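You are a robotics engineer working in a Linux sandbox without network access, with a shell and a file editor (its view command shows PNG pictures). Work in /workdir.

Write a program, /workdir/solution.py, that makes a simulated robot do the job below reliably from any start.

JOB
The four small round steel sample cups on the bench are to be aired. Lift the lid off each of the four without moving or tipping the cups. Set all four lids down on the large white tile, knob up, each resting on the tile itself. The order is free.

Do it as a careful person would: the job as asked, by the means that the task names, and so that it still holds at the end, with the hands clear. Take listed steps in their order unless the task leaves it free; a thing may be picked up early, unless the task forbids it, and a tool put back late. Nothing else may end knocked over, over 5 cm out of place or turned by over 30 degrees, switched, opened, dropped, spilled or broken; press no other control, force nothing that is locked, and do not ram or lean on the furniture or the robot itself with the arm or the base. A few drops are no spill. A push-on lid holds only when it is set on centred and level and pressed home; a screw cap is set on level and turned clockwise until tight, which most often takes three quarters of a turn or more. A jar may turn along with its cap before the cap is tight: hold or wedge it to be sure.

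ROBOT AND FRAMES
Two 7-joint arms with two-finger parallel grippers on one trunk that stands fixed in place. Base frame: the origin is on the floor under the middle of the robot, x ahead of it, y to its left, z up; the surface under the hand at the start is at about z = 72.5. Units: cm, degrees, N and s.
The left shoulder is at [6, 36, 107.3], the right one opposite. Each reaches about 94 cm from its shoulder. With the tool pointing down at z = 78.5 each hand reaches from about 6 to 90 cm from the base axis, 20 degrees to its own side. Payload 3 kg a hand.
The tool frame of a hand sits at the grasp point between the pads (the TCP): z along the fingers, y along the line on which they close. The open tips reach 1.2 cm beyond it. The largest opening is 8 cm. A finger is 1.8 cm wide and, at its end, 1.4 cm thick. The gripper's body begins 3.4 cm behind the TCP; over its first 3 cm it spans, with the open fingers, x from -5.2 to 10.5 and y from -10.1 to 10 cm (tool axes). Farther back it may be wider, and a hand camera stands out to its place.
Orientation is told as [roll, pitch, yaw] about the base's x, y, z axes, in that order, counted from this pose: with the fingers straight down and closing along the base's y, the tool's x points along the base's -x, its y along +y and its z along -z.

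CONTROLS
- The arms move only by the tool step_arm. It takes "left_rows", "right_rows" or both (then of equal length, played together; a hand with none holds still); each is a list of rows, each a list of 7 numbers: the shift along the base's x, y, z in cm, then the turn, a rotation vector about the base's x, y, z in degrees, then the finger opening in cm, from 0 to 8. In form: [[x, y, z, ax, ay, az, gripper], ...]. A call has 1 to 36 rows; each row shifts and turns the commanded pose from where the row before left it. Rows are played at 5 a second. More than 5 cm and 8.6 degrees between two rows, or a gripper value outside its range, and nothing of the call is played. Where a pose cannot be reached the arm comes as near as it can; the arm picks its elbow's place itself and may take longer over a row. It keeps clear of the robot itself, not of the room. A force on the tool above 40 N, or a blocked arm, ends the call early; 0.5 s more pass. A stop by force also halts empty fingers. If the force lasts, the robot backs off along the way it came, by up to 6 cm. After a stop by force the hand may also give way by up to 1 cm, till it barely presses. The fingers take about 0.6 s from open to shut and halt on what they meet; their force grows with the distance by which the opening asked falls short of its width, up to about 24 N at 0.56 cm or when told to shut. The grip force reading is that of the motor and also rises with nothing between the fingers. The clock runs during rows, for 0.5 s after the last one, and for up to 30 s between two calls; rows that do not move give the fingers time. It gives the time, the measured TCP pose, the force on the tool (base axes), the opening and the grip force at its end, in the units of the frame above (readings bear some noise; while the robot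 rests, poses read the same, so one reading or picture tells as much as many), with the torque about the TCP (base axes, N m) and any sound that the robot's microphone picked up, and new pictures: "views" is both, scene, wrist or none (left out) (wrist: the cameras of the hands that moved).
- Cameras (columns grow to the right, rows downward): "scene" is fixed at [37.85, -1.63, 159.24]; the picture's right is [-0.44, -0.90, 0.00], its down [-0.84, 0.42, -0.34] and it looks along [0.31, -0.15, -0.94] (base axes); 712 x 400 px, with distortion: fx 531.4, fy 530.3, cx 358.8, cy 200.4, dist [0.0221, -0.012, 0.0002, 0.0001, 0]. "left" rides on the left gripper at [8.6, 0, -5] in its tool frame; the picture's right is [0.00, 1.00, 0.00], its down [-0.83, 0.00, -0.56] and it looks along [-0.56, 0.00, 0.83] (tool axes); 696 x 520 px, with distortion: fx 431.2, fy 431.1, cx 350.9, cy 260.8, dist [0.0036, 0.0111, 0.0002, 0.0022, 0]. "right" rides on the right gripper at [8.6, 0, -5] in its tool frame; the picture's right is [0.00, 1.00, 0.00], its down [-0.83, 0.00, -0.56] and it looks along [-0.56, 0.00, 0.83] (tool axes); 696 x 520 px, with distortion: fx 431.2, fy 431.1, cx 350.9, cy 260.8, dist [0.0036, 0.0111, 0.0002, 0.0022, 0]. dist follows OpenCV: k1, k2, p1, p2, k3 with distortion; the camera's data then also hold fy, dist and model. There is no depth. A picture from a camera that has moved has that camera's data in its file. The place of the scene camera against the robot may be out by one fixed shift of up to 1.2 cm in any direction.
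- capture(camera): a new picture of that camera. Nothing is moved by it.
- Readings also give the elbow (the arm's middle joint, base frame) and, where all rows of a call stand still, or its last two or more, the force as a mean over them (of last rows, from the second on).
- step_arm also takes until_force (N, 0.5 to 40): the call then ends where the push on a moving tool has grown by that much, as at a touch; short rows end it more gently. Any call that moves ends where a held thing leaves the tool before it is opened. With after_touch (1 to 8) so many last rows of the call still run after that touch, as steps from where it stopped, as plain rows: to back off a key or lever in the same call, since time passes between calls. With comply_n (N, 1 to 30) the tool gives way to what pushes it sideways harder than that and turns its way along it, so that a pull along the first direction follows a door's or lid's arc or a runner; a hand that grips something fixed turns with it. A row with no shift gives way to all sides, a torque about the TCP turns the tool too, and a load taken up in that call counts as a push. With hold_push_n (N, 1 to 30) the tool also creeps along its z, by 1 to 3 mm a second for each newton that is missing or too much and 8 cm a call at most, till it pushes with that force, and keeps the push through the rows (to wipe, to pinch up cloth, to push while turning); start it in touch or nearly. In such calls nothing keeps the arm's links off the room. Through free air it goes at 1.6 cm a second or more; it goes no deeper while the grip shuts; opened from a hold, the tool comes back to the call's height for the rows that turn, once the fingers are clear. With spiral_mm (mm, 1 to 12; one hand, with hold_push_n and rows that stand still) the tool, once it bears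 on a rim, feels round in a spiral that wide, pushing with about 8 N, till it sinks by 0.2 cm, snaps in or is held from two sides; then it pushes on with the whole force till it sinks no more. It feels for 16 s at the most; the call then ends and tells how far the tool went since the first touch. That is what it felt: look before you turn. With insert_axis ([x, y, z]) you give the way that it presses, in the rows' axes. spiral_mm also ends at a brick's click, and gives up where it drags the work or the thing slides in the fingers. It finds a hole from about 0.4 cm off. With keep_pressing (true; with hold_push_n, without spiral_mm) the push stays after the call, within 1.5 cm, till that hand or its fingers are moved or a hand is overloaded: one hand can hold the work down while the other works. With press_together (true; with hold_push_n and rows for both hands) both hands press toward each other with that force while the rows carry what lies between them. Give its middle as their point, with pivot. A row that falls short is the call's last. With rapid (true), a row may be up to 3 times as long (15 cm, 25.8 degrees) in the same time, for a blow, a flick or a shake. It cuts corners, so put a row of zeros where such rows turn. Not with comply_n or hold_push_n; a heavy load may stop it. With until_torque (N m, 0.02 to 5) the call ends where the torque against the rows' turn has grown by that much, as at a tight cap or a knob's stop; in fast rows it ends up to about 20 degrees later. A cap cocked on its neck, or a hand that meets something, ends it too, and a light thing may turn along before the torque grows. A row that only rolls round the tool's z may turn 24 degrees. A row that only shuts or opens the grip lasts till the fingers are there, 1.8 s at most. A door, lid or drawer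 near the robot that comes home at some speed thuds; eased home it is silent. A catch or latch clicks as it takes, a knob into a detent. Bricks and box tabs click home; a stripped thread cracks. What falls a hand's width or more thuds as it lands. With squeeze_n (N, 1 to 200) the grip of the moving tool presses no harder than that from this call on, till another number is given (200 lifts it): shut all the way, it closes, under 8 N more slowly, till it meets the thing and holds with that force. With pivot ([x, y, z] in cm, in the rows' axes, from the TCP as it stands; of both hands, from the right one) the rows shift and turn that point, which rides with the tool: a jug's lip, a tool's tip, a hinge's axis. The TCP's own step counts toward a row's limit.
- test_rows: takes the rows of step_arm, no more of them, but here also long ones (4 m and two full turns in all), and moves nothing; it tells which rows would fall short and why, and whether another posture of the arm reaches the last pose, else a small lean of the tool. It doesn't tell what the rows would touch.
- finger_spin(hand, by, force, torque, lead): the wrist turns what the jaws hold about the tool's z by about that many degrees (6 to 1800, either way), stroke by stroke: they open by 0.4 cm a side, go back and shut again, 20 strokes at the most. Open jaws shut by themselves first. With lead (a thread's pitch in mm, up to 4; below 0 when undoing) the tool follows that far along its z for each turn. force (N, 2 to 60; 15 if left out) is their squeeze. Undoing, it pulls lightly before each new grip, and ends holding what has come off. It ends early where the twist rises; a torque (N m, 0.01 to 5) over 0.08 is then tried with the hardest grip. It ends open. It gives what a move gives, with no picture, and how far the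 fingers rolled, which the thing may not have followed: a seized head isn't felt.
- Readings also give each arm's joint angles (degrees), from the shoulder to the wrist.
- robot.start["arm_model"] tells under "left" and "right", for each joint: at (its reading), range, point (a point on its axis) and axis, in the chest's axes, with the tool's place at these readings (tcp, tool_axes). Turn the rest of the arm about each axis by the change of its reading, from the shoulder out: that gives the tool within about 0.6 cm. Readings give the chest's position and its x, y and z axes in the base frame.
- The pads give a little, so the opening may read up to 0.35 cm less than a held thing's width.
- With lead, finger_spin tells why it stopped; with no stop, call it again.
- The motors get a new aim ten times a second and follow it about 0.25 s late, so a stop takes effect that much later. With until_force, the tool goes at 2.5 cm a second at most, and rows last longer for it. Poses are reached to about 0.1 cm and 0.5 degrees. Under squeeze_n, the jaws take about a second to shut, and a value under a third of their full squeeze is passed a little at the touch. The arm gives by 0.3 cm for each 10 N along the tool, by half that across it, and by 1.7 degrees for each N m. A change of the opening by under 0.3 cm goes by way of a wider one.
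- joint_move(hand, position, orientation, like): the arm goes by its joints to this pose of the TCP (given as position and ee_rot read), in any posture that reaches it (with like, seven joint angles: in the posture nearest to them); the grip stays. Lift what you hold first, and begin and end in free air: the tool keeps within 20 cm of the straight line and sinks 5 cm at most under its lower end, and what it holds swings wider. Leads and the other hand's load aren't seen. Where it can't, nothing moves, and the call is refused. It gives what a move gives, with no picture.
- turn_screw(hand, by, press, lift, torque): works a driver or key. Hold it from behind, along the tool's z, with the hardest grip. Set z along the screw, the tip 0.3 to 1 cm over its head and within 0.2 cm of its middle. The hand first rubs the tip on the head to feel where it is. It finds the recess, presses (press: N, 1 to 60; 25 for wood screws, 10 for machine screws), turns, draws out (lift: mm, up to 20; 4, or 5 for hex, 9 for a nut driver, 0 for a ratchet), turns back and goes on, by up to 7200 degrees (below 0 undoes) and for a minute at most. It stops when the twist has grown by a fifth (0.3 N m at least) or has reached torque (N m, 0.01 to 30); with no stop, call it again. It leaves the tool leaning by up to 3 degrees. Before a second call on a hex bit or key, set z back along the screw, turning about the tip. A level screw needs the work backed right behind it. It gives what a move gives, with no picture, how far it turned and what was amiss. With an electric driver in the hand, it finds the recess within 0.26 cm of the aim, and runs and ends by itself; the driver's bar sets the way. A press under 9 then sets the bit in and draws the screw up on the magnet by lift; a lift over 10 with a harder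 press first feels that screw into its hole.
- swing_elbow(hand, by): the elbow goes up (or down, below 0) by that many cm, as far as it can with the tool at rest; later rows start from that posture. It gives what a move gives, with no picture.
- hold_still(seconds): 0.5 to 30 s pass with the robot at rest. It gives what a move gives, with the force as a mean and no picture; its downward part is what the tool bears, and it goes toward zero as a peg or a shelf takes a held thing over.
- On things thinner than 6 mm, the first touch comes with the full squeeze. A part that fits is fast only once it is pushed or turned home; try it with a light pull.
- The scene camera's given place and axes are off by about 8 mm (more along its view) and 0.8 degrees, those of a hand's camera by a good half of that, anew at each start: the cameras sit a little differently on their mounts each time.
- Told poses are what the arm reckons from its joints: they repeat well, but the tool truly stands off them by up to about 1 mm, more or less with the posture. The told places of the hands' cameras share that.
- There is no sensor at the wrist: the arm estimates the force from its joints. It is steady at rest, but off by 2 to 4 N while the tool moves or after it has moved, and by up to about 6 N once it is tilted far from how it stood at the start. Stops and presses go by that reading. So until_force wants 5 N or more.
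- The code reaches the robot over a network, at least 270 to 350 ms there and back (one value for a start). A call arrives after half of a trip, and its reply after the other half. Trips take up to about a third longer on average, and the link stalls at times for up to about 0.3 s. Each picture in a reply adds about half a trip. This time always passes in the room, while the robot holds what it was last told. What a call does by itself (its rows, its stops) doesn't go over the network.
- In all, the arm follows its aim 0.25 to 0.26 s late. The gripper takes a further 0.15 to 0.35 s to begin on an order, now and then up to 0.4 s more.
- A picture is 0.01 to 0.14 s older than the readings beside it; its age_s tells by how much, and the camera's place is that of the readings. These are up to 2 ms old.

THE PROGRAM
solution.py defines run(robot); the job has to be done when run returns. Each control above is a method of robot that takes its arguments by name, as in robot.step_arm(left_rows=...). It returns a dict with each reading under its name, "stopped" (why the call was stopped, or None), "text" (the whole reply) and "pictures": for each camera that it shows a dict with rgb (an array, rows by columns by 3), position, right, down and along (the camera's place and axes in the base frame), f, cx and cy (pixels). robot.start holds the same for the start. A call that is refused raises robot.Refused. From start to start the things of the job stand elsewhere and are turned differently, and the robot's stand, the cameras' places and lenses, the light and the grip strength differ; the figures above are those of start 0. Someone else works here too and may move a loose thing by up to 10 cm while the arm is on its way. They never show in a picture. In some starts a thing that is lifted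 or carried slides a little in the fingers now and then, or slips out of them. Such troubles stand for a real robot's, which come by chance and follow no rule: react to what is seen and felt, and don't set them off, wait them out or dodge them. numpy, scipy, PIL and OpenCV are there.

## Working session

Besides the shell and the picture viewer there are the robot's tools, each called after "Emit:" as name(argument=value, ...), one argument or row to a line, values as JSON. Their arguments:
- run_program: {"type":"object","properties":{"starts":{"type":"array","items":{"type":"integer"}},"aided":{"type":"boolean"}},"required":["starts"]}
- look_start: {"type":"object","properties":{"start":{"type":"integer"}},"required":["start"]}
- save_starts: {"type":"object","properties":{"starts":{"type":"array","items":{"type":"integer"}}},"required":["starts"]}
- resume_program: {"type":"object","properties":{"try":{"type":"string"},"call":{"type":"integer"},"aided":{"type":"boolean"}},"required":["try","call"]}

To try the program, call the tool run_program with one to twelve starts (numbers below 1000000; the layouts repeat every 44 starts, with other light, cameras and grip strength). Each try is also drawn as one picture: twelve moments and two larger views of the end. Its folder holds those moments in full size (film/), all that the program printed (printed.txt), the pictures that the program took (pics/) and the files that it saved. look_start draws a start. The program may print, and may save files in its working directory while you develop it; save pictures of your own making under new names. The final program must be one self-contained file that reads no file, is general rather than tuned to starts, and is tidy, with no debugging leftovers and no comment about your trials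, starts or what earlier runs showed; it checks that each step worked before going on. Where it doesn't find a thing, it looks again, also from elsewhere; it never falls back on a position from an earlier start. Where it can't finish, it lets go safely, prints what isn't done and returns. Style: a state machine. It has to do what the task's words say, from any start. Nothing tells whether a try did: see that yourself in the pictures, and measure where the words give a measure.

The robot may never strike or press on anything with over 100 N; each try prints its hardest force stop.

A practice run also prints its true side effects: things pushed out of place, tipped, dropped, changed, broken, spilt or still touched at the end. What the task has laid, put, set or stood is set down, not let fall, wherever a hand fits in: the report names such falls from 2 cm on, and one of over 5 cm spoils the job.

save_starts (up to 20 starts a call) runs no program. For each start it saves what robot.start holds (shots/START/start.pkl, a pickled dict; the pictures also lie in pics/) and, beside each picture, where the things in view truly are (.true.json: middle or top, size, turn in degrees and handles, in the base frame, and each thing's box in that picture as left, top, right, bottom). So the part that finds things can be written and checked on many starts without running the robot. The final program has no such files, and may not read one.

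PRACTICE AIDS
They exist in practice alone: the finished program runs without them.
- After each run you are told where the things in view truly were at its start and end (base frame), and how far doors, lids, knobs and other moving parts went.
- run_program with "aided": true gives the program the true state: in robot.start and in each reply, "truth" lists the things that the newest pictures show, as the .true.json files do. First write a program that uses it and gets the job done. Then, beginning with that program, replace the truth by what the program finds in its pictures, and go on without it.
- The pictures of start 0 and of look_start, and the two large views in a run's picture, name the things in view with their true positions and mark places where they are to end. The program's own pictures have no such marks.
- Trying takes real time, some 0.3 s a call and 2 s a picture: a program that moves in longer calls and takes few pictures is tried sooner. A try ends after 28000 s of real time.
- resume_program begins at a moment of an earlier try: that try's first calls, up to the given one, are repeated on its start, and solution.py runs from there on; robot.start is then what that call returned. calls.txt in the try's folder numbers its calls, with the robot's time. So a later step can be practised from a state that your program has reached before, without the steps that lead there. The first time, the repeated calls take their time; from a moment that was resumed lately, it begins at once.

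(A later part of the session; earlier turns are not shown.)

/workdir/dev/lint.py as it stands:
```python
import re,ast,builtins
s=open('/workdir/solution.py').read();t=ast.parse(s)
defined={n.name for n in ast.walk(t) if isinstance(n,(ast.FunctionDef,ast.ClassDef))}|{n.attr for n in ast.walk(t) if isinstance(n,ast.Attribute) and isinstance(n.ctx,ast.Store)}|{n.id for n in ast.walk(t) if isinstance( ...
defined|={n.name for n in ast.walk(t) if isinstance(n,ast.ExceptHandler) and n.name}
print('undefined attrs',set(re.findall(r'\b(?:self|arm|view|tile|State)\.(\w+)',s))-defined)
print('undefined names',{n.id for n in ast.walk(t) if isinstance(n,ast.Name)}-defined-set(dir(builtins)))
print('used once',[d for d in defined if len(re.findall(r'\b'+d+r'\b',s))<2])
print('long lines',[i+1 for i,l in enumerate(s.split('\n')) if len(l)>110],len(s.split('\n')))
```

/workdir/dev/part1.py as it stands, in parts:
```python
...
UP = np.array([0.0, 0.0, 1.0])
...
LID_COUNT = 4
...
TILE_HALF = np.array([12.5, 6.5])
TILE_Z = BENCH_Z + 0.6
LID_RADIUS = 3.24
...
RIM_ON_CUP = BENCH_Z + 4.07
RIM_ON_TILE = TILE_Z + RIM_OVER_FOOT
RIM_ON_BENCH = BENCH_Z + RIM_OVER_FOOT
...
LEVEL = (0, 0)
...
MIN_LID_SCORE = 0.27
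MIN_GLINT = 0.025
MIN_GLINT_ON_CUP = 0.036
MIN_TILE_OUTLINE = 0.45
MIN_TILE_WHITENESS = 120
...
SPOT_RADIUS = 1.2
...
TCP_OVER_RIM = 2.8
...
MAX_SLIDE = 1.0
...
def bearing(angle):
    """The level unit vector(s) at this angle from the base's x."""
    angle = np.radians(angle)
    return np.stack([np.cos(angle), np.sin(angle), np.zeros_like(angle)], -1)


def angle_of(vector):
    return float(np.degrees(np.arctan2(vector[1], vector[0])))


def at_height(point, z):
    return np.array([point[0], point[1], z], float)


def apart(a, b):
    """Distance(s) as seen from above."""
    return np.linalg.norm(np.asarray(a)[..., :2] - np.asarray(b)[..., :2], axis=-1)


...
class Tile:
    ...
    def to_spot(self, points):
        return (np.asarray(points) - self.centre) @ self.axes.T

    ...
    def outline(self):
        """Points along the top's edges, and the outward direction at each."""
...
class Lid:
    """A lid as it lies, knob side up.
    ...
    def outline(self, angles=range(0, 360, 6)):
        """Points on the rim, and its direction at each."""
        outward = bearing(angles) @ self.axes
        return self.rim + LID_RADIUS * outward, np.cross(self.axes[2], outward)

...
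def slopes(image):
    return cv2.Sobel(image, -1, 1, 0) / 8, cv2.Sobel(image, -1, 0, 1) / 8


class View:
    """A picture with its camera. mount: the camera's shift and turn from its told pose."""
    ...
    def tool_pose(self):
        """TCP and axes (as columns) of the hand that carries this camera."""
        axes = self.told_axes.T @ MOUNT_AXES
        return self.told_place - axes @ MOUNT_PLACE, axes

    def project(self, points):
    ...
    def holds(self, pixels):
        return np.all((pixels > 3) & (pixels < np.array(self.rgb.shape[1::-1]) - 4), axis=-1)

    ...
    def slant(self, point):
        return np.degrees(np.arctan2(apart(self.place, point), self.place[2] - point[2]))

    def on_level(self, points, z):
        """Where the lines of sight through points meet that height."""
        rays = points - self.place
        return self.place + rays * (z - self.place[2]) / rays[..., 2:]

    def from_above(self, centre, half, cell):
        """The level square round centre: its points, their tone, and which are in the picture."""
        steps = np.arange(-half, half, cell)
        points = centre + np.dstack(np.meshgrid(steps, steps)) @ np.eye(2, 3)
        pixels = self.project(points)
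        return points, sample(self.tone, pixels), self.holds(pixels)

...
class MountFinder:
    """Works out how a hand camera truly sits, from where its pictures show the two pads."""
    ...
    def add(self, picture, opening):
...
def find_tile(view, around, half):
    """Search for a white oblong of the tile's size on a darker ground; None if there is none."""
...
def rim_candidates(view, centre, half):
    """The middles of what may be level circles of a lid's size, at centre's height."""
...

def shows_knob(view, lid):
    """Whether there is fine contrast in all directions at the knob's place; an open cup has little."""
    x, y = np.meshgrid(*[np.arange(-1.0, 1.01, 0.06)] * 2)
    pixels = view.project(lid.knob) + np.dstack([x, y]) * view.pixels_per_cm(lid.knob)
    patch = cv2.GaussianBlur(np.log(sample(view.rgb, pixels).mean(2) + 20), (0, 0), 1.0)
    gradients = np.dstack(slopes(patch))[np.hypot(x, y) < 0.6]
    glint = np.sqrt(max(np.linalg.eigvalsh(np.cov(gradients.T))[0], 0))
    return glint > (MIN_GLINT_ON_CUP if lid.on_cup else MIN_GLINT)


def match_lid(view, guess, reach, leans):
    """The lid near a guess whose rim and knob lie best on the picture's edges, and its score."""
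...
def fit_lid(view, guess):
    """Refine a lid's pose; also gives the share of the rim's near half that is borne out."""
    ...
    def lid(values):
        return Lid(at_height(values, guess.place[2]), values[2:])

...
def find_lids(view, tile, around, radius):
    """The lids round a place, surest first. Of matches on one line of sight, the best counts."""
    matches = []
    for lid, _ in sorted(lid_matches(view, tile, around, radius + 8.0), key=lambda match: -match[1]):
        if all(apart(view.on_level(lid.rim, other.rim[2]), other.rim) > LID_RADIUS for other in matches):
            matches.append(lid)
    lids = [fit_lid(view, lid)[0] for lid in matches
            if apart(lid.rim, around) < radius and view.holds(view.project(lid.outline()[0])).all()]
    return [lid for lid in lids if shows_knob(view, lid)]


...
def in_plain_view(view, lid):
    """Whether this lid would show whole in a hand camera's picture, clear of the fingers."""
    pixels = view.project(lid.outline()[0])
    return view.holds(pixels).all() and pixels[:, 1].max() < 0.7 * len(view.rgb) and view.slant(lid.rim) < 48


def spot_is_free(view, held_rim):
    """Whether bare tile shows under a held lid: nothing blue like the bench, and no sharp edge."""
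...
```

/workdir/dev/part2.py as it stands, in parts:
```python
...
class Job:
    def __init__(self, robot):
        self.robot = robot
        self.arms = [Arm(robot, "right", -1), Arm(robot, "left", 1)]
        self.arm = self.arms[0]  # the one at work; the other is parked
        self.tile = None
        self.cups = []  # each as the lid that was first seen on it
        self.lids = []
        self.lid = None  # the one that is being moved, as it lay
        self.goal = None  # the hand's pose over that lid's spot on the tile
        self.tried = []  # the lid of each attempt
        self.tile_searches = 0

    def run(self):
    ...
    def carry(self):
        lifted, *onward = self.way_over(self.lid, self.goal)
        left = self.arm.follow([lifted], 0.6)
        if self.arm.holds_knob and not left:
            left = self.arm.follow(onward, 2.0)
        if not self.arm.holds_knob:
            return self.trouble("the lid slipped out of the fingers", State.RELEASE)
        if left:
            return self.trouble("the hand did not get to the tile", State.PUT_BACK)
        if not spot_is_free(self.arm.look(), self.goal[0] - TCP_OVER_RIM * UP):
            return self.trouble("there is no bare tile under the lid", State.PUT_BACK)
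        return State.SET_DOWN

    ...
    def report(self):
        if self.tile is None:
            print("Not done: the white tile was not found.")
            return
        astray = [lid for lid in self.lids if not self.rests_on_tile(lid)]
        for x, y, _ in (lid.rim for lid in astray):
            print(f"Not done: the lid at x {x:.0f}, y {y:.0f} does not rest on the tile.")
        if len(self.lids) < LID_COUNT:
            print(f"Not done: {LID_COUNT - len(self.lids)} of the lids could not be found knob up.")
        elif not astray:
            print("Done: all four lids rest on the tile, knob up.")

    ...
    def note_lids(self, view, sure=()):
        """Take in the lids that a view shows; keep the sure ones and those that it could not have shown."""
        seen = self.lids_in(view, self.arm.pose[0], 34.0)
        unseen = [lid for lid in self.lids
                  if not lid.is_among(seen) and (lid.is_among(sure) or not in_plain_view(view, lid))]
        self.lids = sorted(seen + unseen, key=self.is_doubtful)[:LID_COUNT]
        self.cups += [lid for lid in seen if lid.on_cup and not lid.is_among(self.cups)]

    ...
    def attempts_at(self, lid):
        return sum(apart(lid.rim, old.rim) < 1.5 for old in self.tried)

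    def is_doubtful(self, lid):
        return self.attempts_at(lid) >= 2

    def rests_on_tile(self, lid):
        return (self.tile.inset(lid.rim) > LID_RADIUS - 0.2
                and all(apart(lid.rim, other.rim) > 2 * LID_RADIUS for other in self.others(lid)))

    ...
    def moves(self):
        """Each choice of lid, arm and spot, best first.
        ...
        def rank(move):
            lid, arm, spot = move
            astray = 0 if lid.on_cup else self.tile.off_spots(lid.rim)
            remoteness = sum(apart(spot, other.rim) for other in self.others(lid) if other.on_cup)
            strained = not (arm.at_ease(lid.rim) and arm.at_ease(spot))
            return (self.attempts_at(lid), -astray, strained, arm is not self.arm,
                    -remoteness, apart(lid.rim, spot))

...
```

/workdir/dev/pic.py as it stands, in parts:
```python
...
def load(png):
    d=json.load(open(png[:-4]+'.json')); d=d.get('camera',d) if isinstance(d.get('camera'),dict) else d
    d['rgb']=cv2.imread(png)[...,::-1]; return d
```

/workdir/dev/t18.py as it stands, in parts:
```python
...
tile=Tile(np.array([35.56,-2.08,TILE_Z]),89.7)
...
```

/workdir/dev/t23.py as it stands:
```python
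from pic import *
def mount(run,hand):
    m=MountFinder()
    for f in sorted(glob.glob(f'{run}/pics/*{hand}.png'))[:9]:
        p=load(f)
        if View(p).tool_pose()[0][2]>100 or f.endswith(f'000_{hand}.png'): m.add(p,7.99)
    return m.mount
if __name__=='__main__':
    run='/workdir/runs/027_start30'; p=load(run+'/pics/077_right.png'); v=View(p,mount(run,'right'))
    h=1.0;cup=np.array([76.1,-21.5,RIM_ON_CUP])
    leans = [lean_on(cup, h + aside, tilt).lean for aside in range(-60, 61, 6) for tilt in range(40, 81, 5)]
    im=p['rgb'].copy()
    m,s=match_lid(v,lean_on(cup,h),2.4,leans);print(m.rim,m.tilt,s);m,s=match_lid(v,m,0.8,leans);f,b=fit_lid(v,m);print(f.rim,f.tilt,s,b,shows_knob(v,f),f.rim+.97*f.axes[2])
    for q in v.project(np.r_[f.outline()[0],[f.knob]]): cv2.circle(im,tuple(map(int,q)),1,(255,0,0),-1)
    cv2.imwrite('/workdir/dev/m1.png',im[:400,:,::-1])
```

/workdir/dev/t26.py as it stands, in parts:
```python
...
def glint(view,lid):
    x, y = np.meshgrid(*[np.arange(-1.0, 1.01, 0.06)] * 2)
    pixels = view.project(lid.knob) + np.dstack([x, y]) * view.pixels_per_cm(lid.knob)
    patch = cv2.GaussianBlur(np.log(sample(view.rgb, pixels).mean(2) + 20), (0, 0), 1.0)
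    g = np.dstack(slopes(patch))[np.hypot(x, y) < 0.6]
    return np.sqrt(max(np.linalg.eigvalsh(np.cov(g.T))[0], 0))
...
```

View /workdir/dev/m1.png

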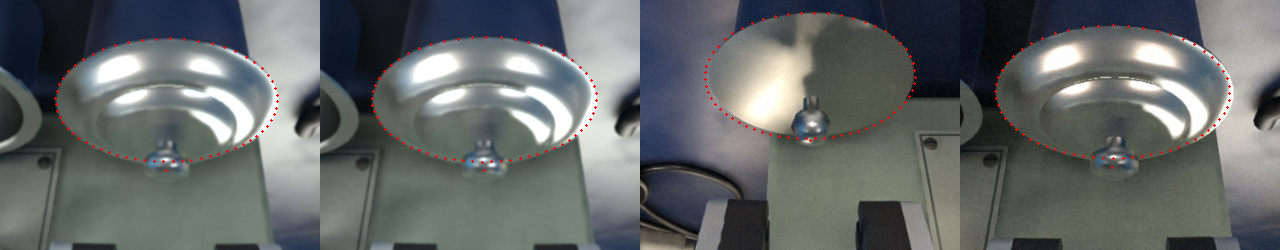

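```bash
cd /workdir/dev && cat > t27.py <<'E'
from t26 import *
def pictures(run):
    """each hand picture with its mount and the things in it"""
    P=[]
    for hand in('left','right'):
        m=MountFinder()
        for f in sorted(glob.glob(f'{run}/pics/*{hand}.png')):
            p=load(f); t,A=View(p).tool_pose(); n=int(f.split('/')[-1][:3])
            if t[2]>81.5: m.add(p,7.99 if t[2]>89.5 or n==0 else 2.3)
            if n: P.append((n,f,m.mount.copy(),'survey' if t[2]>100 else 'approach' if t[2]>86 else 'aim' if t[2]>81.5 else 'carry',t,angle_of(-A[:,0])))
    P.sort(key=lambda e:e[0]); moves=[]
    for a,b in zip(P,P[1:]):
        if b[3]=='carry': moves.append((b[0],at_height(a[4]+.5*bearing(a[5]),RIM_ON_CUP),at_height(b[4],RIM_ON_TILE)))
    return [(f,m,kind,t,[('lid' if n<k else 'open',c) for k,c,s in moves]+[('tile',s) for k,c,s in moves if n>k]) for n,f,m,kind,t,h in P]
def degrade(p,blur,gain):
    im=p['rgb'].astype(np.float32)
    if blur: im=cv2.GaussianBlur(im,(0,0),blur)
    return dict(p,rgb=np.clip(im*gain,0,255))
D=[(0,1),(1.2,1.15),(1.2,.75)]
def one(e):
    f,m,kind,t,things=e; out=[]
    if kind=='carry': return out
    for d in D:
        v=View(degrade(load(f),*d),m)
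        for what,c in things:
            if v.slant(c)>55 and kind!='aim' or not v.holds(v.project(Lid(c).outline()[0])).all(): continue
            if kind!='survey' and what!='open' and apart(c,t)>4.5: continue
            l,s=match_lid(v,Lid(c),1.0,[LEVEL]); l,b=fit_lid(v,l); out.append((d,kind,what,glint(v,l),s,f,v.slant(c)))
    return out
if __name__=='__main__':
    with Pool() as p:
        E=sum(p.map(pictures,sorted(glob.glob('/workdir/runs/029_*')+glob.glob('/workdir/runs/020_*'))),[]); pickle.dump(E,open('/tmp/E.pkl','wb'))
        R=sum(p.map(one,E),[])
    for key in sorted({r[:3] for r in R},key=lambda k:(k[1],k[2],k[0])):
        g=np.array([r[3:5] for r in R if r[:3]==key]); q=[50,95,99,100] if key[2]=='open' else [0,1,5,50]
        print(key,len(g),'glint',(np.percentile(g[:,0],q)*1000).round(),'score',np.percentile(g[:,1],q))
E
time python t27.py
```

```text
((0, 1), 'aim', 'lid') 97 glint [35. 37. 40. 52.] score [0.28 0.33 0.34 0.47]
((1.2, 0.75), 'aim', 'lid') 97 glint [31. 32. 36. 47.] score [0.26 0.26 0.28 0.4 ]
((1.2, 1.15), 'aim', 'lid') 97 glint [33. 35. 38. 51.] score [0.3  0.3  0.33 0.46]
((0, 1), 'aim', 'open') 1 glint [15. 15. 15. 15.] score [0.36 0.36 0.36 0.36]
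((1.2, 0.75), 'aim', 'open') 1 glint [12. 12. 12. 12.] score [0.32 0.32 0.32 0.32]
((1.2, 1.15), 'aim', 'open') 1 glint [13. 13. 13. 13.] score [0.36 0.36 0.36 0.36]
((0, 1), 'approach', 'lid') 97 glint [58. 61. 64. 70.] score [0.46 0.49 0.51 0.62]
((1.2, 0.75), 'approach', 'lid') 97 glint [47. 51. 52. 59.] score [0.41 0.41 0.43 0.52]
((1.2, 1.15), 'approach', 'lid') 97 glint [50. 54. 56. 64.] score [0.47 0.48 0.49 0.6 ]
((0, 1), 'approach', 'open') 25 glint [19. 23. 25. 25.] score [0.4  0.44 0.45 0.46]
((1.2, 0.75), 'approach', 'open') 25 glint [16. 19. 20. 20.] score [0.37 0.42 0.44 0.44]
((1.2, 1.15), 'approach', 'open') 25 glint [18. 21. 23. 23.] score [0.42 0.47 0.49 0.49]
((0, 1), 'survey', 'lid') 256 glint [48. 51. 59. 70.] score [0.55 0.57 0.61 0.73]
((1.2, 0.75), 'survey', 'lid') 256 glint [29. 34. 39. 50.] score [0.45 0.48 0.51 0.64]
((1.2, 1.15), 'survey', 'lid') 256 glint [31. 37. 41. 53.] score [0.52 0.54 0.57 0.72]
((0, 1), 'survey', 'open') 247 glint [16. 27. 33. 40.] score [0.65 0.74 0.76 0.77]
((1.2, 0.75), 'survey', 'open') 247 glint [12. 21. 25. 29.] score [0.56 0.67 0.7  0.72]
((1.2, 1.15), 'survey', 'open') 247 glint [14. 23. 28. 32.] score [0.62 0.72 0.75 0.77]
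((0, 1), 'survey', 'tile') 251 glint [25. 28. 33. 49.] score [0.39 0.43 0.48 0.61]
((1.2, 0.75), 'survey', 'tile') 251 glint [13. 16. 17. 25.] score [0.28 0.31 0.36 0.48]
((1.2, 1.15), 'survey', 'tile') 251 glint [13. 16. 18. 26.] score [0.25 0.28 0.33 0.51]
real	2m32.131s
user	4m35.439s
sys	0m7.223s
```

```bash
cd /workdir/dev && cat > t28.py <<'E'
from t27 import *
import part1
E=pickle.load(open('/tmp/E.pkl','rb'))
def one(e):
    f,m,kind,t,things=e; out=[]
    for d in D:
        v=View(degrade(load(f),*d),m)
        if kind=='carry':
            held=t-TCP_OVER_RIM*UP
            points, tone, seen = v.from_above(at_height(held, TILE_Z), LID_RADIUS + 0.5, 0.1)
            un = apart(v.on_level(points, held[2] - MAX_SLIDE), held) > LID_RADIUS + 0.6
            spot = seen & un & (apart(points, held) < LID_RADIUS)
            gx, gy = slopes(cv2.GaussianBlur(tone, (0, 0), 1.0))
            out+=[('spot edge<1',d,np.percentile(np.sum(gx*gx+gy*gy,2)[spot],95)),('spot r/b>.92',d,np.percentile((tone[...,0]/tone[...,2])[spot],5)),('spot n',d,spot.sum())]
        if kind=='survey':
            real=part1.fit_edges; B=[]
            def spy(*a,**k): r=real(*a,**k); B.append(r[1].mean()); return r
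            part1.fit_edges=spy; tile=find_tile(v,t+[5,0,0],32.); part1.fit_edges=real
            out.append(('tile borne>.45',d,B[0]))
            if tile:
                pts,tone,seen=v.from_above(tile.centre,14,.5); ins=np.min(TILE_HALF-abs(tile.to_spot(pts)),-1)
                out.append(('bench r/b',d,np.percentile((tone[...,0]/tone[...,2])[seen&(ins<-1)&(ins>-4)],75)))
            for z,names in((RIM_ON_CUP,'lid'),(RIM_ON_TILE,'tile')):
              for th in(.3,.4):
                part1.MIN_RIM_SCORE=th; C=rim_candidates(v,at_height(t,z),42.) if any(w==names for w,c in things) and d!=D[2] else None
                for w,c in things:
                    if C is not None and w==names and in_plain_view(v,Lid(c)): out.append((f'cand {w} {th}',d,float(len(C) and apart(C,c).min()<1.3)))
    return out
if __name__=='__main__':
    with Pool() as p: R=sum(p.map(one,E),[])
    for key in sorted({r[:2] for r in R}):
        g=np.array([r[2] for r in R if r[:2]==key]); print(key,len(g),np.percentile(g,[0,1,5,50,95,100]),round(g.mean(),3))
E
time python t28.py
```

```text
('bench r/b', (0, 1)) 136 [0.78 0.78 0.8  0.91 1.06 1.08] 0.912
('bench r/b', (1.2, 0.75)) 135 [0.8  0.8  0.82 0.91 1.06 1.07] 0.916
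('bench r/b', (1.2, 1.15)) 136 [0.77 0.78 0.8  0.9  1.06 1.08] 0.909
('cand lid 0.3', (0, 1)) 154 [1. 1. 1. 1. 1. 1.] 1.0
('cand lid 0.3', (1.2, 1.15)) 154 [1. 1. 1. 1. 1. 1.] 1.0
('cand lid 0.4', (0, 1)) 154 [1. 1. 1. 1. 1. 1.] 1.0
('cand lid 0.4', (1.2, 1.15)) 154 [1. 1. 1. 1. 1. 1.] 1.0
('cand tile 0.3', (0, 1)) 251 [1. 1. 1. 1. 1. 1.] 1.0
('cand tile 0.3', (1.2, 1.15)) 251 [1. 1. 1. 1. 1. 1.] 1.0
('cand tile 0.4', (0, 1)) 251 [1. 1. 1. 1. 1. 1.] 1.0
('cand tile 0.4', (1.2, 1.15)) 251 [0. 0. 1. 1. 1. 1.] 0.98
('spot edge<1', (0, 1)) 96 [0.03 0.03 0.05 0.08 0.18 0.24] 0.095
('spot edge<1', (1.2, 0.75)) 96 [0.02 0.02 0.04 0.06 0.13 0.17] 0.068
('spot edge<1', (1.2, 1.15)) 96 [0.01 0.01 0.03 0.07 0.16 0.22] 0.079
('spot n', (0, 1)) 96 [1319.   1356.05 1390.5  1642.5  1804.5  1955.  ] 1635.198
('spot n', (1.2, 0.75)) 96 [1319.   1356.05 1390.5  1642.5  1804.5  1955.  ] 1635.198
('spot n', (1.2, 1.15)) 96 [1319.   1356.05 1390.5  1642.5  1804.5  1955.  ] 1635.198
('spot r/b>.92', (0, 1)) 96 [1.   1.   1.01 1.05 1.07 1.1 ] 1.044
('spot r/b>.92', (1.2, 0.75)) 96 [1.   1.   1.01 1.04 1.07 1.1 ] 1.043
('spot r/b>.92', (1.2, 1.15)) 96 [1.   1.   1.   1.02 1.07 1.08] 1.026
('tile borne>.45', (0, 1)) 136 [0.49 0.55 0.64 1.   1.   1.  ] 0.953
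('tile borne>.45', (1.2, 0.75)) 136 [0.49 0.55 0.65 1.   1.   1.  ] 0.955
('tile borne>.45', (1.2, 1.15)) 136 [0.49 0.55 0.65 1.   1.   1.  ] 0.956
real	2m18.637s
user	4m11.200s
sys	0m15.589s
```

```bash
cd /workdir && python - <<'E'
import sys
sys.path.insert(0,'dev'); from sub import sub
sub('dev/part1.py',[
("MIN_GLINT = 0.025\nMIN_GLINT_ON_CUP = 0.036\n","MIN_GLINT_CLOSE = 0.025\nMIN_GLINT_AT = {RIM_ON_CUP: 0.034, RIM_ON_TILE: 0.014, RIM_ON_BENCH: 0.022}\n"),
("def shows_knob(view, lid):","def shows_knob(view, lid, min_glint=MIN_GLINT_CLOSE):"),
("""    glint = np.sqrt(max(np.linalg.eigvalsh(np.cov(gradients.T))[0], 0))
    return glint > (MIN_GLINT_ON_CUP if lid.on_cup else MIN_GLINT)
""","""    return np.linalg.eigvalsh(np.cov(gradients.T))[0] > min_glint ** 2
"""),
("    return [lid for lid in lids if shows_knob(view, lid)]","    return [lid for lid in lids if shows_knob(view, lid, MIN_GLINT_AT[lid.place[2]])]"),
])
sub('dev/part2.py',[
("        self.tile_searches = 0\n","        self.visited = []  # each spot that a lid was brought to\n        self.tile_searches = 0\n"),
("        if not spot_is_free(","        self.visited.append(self.goal[0])\n        if not spot_is_free("),
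("""            return (self.attempts_at(lid), -astray, strained, arm is not self.arm,
""","""            visits = sum(apart(spot, old) < SPOT_RADIUS for old in self.visited)
            return (self.attempts_at(lid), -astray, visits, strained, arm is not self.arm,
"""),
("""        astray = [lid for lid in self.lids if not self.rests_on_tile(lid)]
        for x, y, _ in (lid.rim for lid in astray):
            print(f"Not done: the lid at x {x:.0f}, y {y:.0f} does not rest on the tile.")
        if len(self.lids) < LID_COUNT:
            print(f"Not done: {LID_COUNT - len(self.lids)} of the lids could not be found knob up.")
        elif not astray:
""","""        missing = LID_COUNT - sum(self.rests_on_tile(lid) and not self.is_doubtful(lid) for lid in self.lids)
        if missing:
            print(f"Not done: {missing} of the four lids could not be brought to rest on the tile, knob up.")
        else:
"""),
])
E
cd dev; cat > t29.py <<'E'
from t27 import *
import part1
E=pickle.load(open('/tmp/E.pkl','rb'))
def one(run):
    out=[]; tile=None
    for f,m,kind,t,things in [e for e in E if e[0].startswith(run+'/') and e[2] in('survey','approach')]:
        if kind=='survey':
            v=View(load(f),m); real=part1.fit_edges; B=[]
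            def spy(*a,**k): r=real(*a,**k); B.append(r[1].mean()); return r
            part1.fit_edges=spy; T=find_tile(v,t+[5,0,0],32.); part1.fit_edges=real; tile=tile or T
            if apart(t,tile.centre)<8: out.append(('borne',B[0]))
        for d in (D[0],(0.8,1.1)):
            v=View(degrade(load(f),*d),m)
            L=[l for l in (find_lids(v,tile,t,34.) if kind=='survey' else find_lids(v,tile,t+[3,0,0],6.)) if v.slant(l.rim)<55]
            true=[(w,c) for w,c in things if w!='open']
            for w,c in true:
                if in_plain_view(v,Lid(c)) and (kind=='survey' or apart(c,t)<4.5): out.append(('hit' if any(np.linalg.norm(l.rim-c)<1.6 for l in L) else 'MISS',d,kind,w,f[14:]))
            for l in L:
                if all(np.linalg.norm(l.rim-c)>1.6 for w,c in true): out.append(('FALSE',d,kind,f[14:],l.rim.round(1),L.index(l),round(min(apart(l.rim,c) for w,c in things),1)))
    return out
if __name__=='__main__':
    with Pool() as p: R=sum(p.map(one,sorted({e[0].split('/pics')[0] for e in E})),[])
    print('hits',sum(r[0]=='hit' for r in R),'least tile outline',min(r[1] for r in R if r[0]=='borne'))
    for r in R:
        if r[0] in('MISS','FALSE'): print(*r)
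E
time python t29.py | head -40
```

```text
hits 1004 least tile outline 0.8315217391304348
FALSE (0, 1) survey 020_start140/pics/085_left.png [55.4 22.7 76.6] 1 0.5
real	2m34.448s
user	4m53.959s
sys	0m8.128s
```

```bash
cd /workdir && python - <<'E'
import sys
sys.path.insert(0,'dev'); from sub import sub
sub('dev/part2.py',[("sorted(seen + unseen, key=self.is_doubtful)","sorted(seen + unseen, key=self.attempts_at)")])
E
cat dev/part1.py dev/part2.py > solution.py; python dev/lint.py; python -B -c "import solution; print('import ok')"; diff dev/solution_v4.py solution.py; cp solution.py dev/solution_v5.py
```

```text
undefined attrs set()
undefined names set()
used once []
long lines [] 973
import ok
39,40c39,40
< MIN_GLINT = 0.025
< MIN_GLINT_ON_CUP = 0.036
---
> MIN_GLINT_CLOSE = 0.025
> MIN_GLINT_AT = {RIM_ON_CUP: 0.034, RIM_ON_TILE: 0.014, RIM_ON_BENCH: 0.022}
402c402
< def shows_knob(view, lid):
---
> def shows_knob(view, lid, min_glint=MIN_GLINT_CLOSE):
408,409c408
<     glint = np.sqrt(max(np.linalg.eigvalsh(np.cov(gradients.T))[0], 0))
<     return glint > (MIN_GLINT_ON_CUP if lid.on_cup else MIN_GLINT)
---
>     return np.linalg.eigvalsh(np.cov(gradients.T))[0] > min_glint ** 2
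473c472
<     return [lid for lid in lids if shows_knob(view, lid)]
---
>     return [lid for lid in lids if shows_knob(view, lid, MIN_GLINT_AT[lid.place[2]])]
648a648
>         self.visited = []  # each spot that a lid was brought to
773a774
>         self.visited.append(self.goal[0])
816,821c817,820
<         astray = [lid for lid in self.lids if not self.rests_on_tile(lid)]
<         for x, y, _ in (lid.rim for lid in astray):
<             print(f"Not done: the lid at x {x:.0f}, y {y:.0f} does not rest on the tile.")
<         if len(self.lids) < LID_COUNT:
<             print(f"Not done: {LID_COUNT - len(self.lids)} of the lids could not be found knob up.")
<         elif not astray:
---
>         missing = LID_COUNT - sum(self.rests_on_tile(lid) and not self.is_doubtful(lid) for lid in self.lids)
>         if missing:
>             print(f"Not done: {missing} of the four lids could not be brought to rest on the tile, knob up.")
>         else:
876c875
<         self.lids = sorted(seen + unseen, key=self.is_doubtful)[:LID_COUNT]
---
>         self.lids = sorted(seen + unseen, key=self.attempts_at)[:LID_COUNT]
939c938,939
<             return (self.attempts_at(lid), -astray, strained, arm is not self.arm,
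---
>             visits = sum(apart(spot, old) < SPOT_RADIUS for old in self.visited)
>             return (self.attempts_at(lid), -astray, visits, strained, arm is not self.arm,
```

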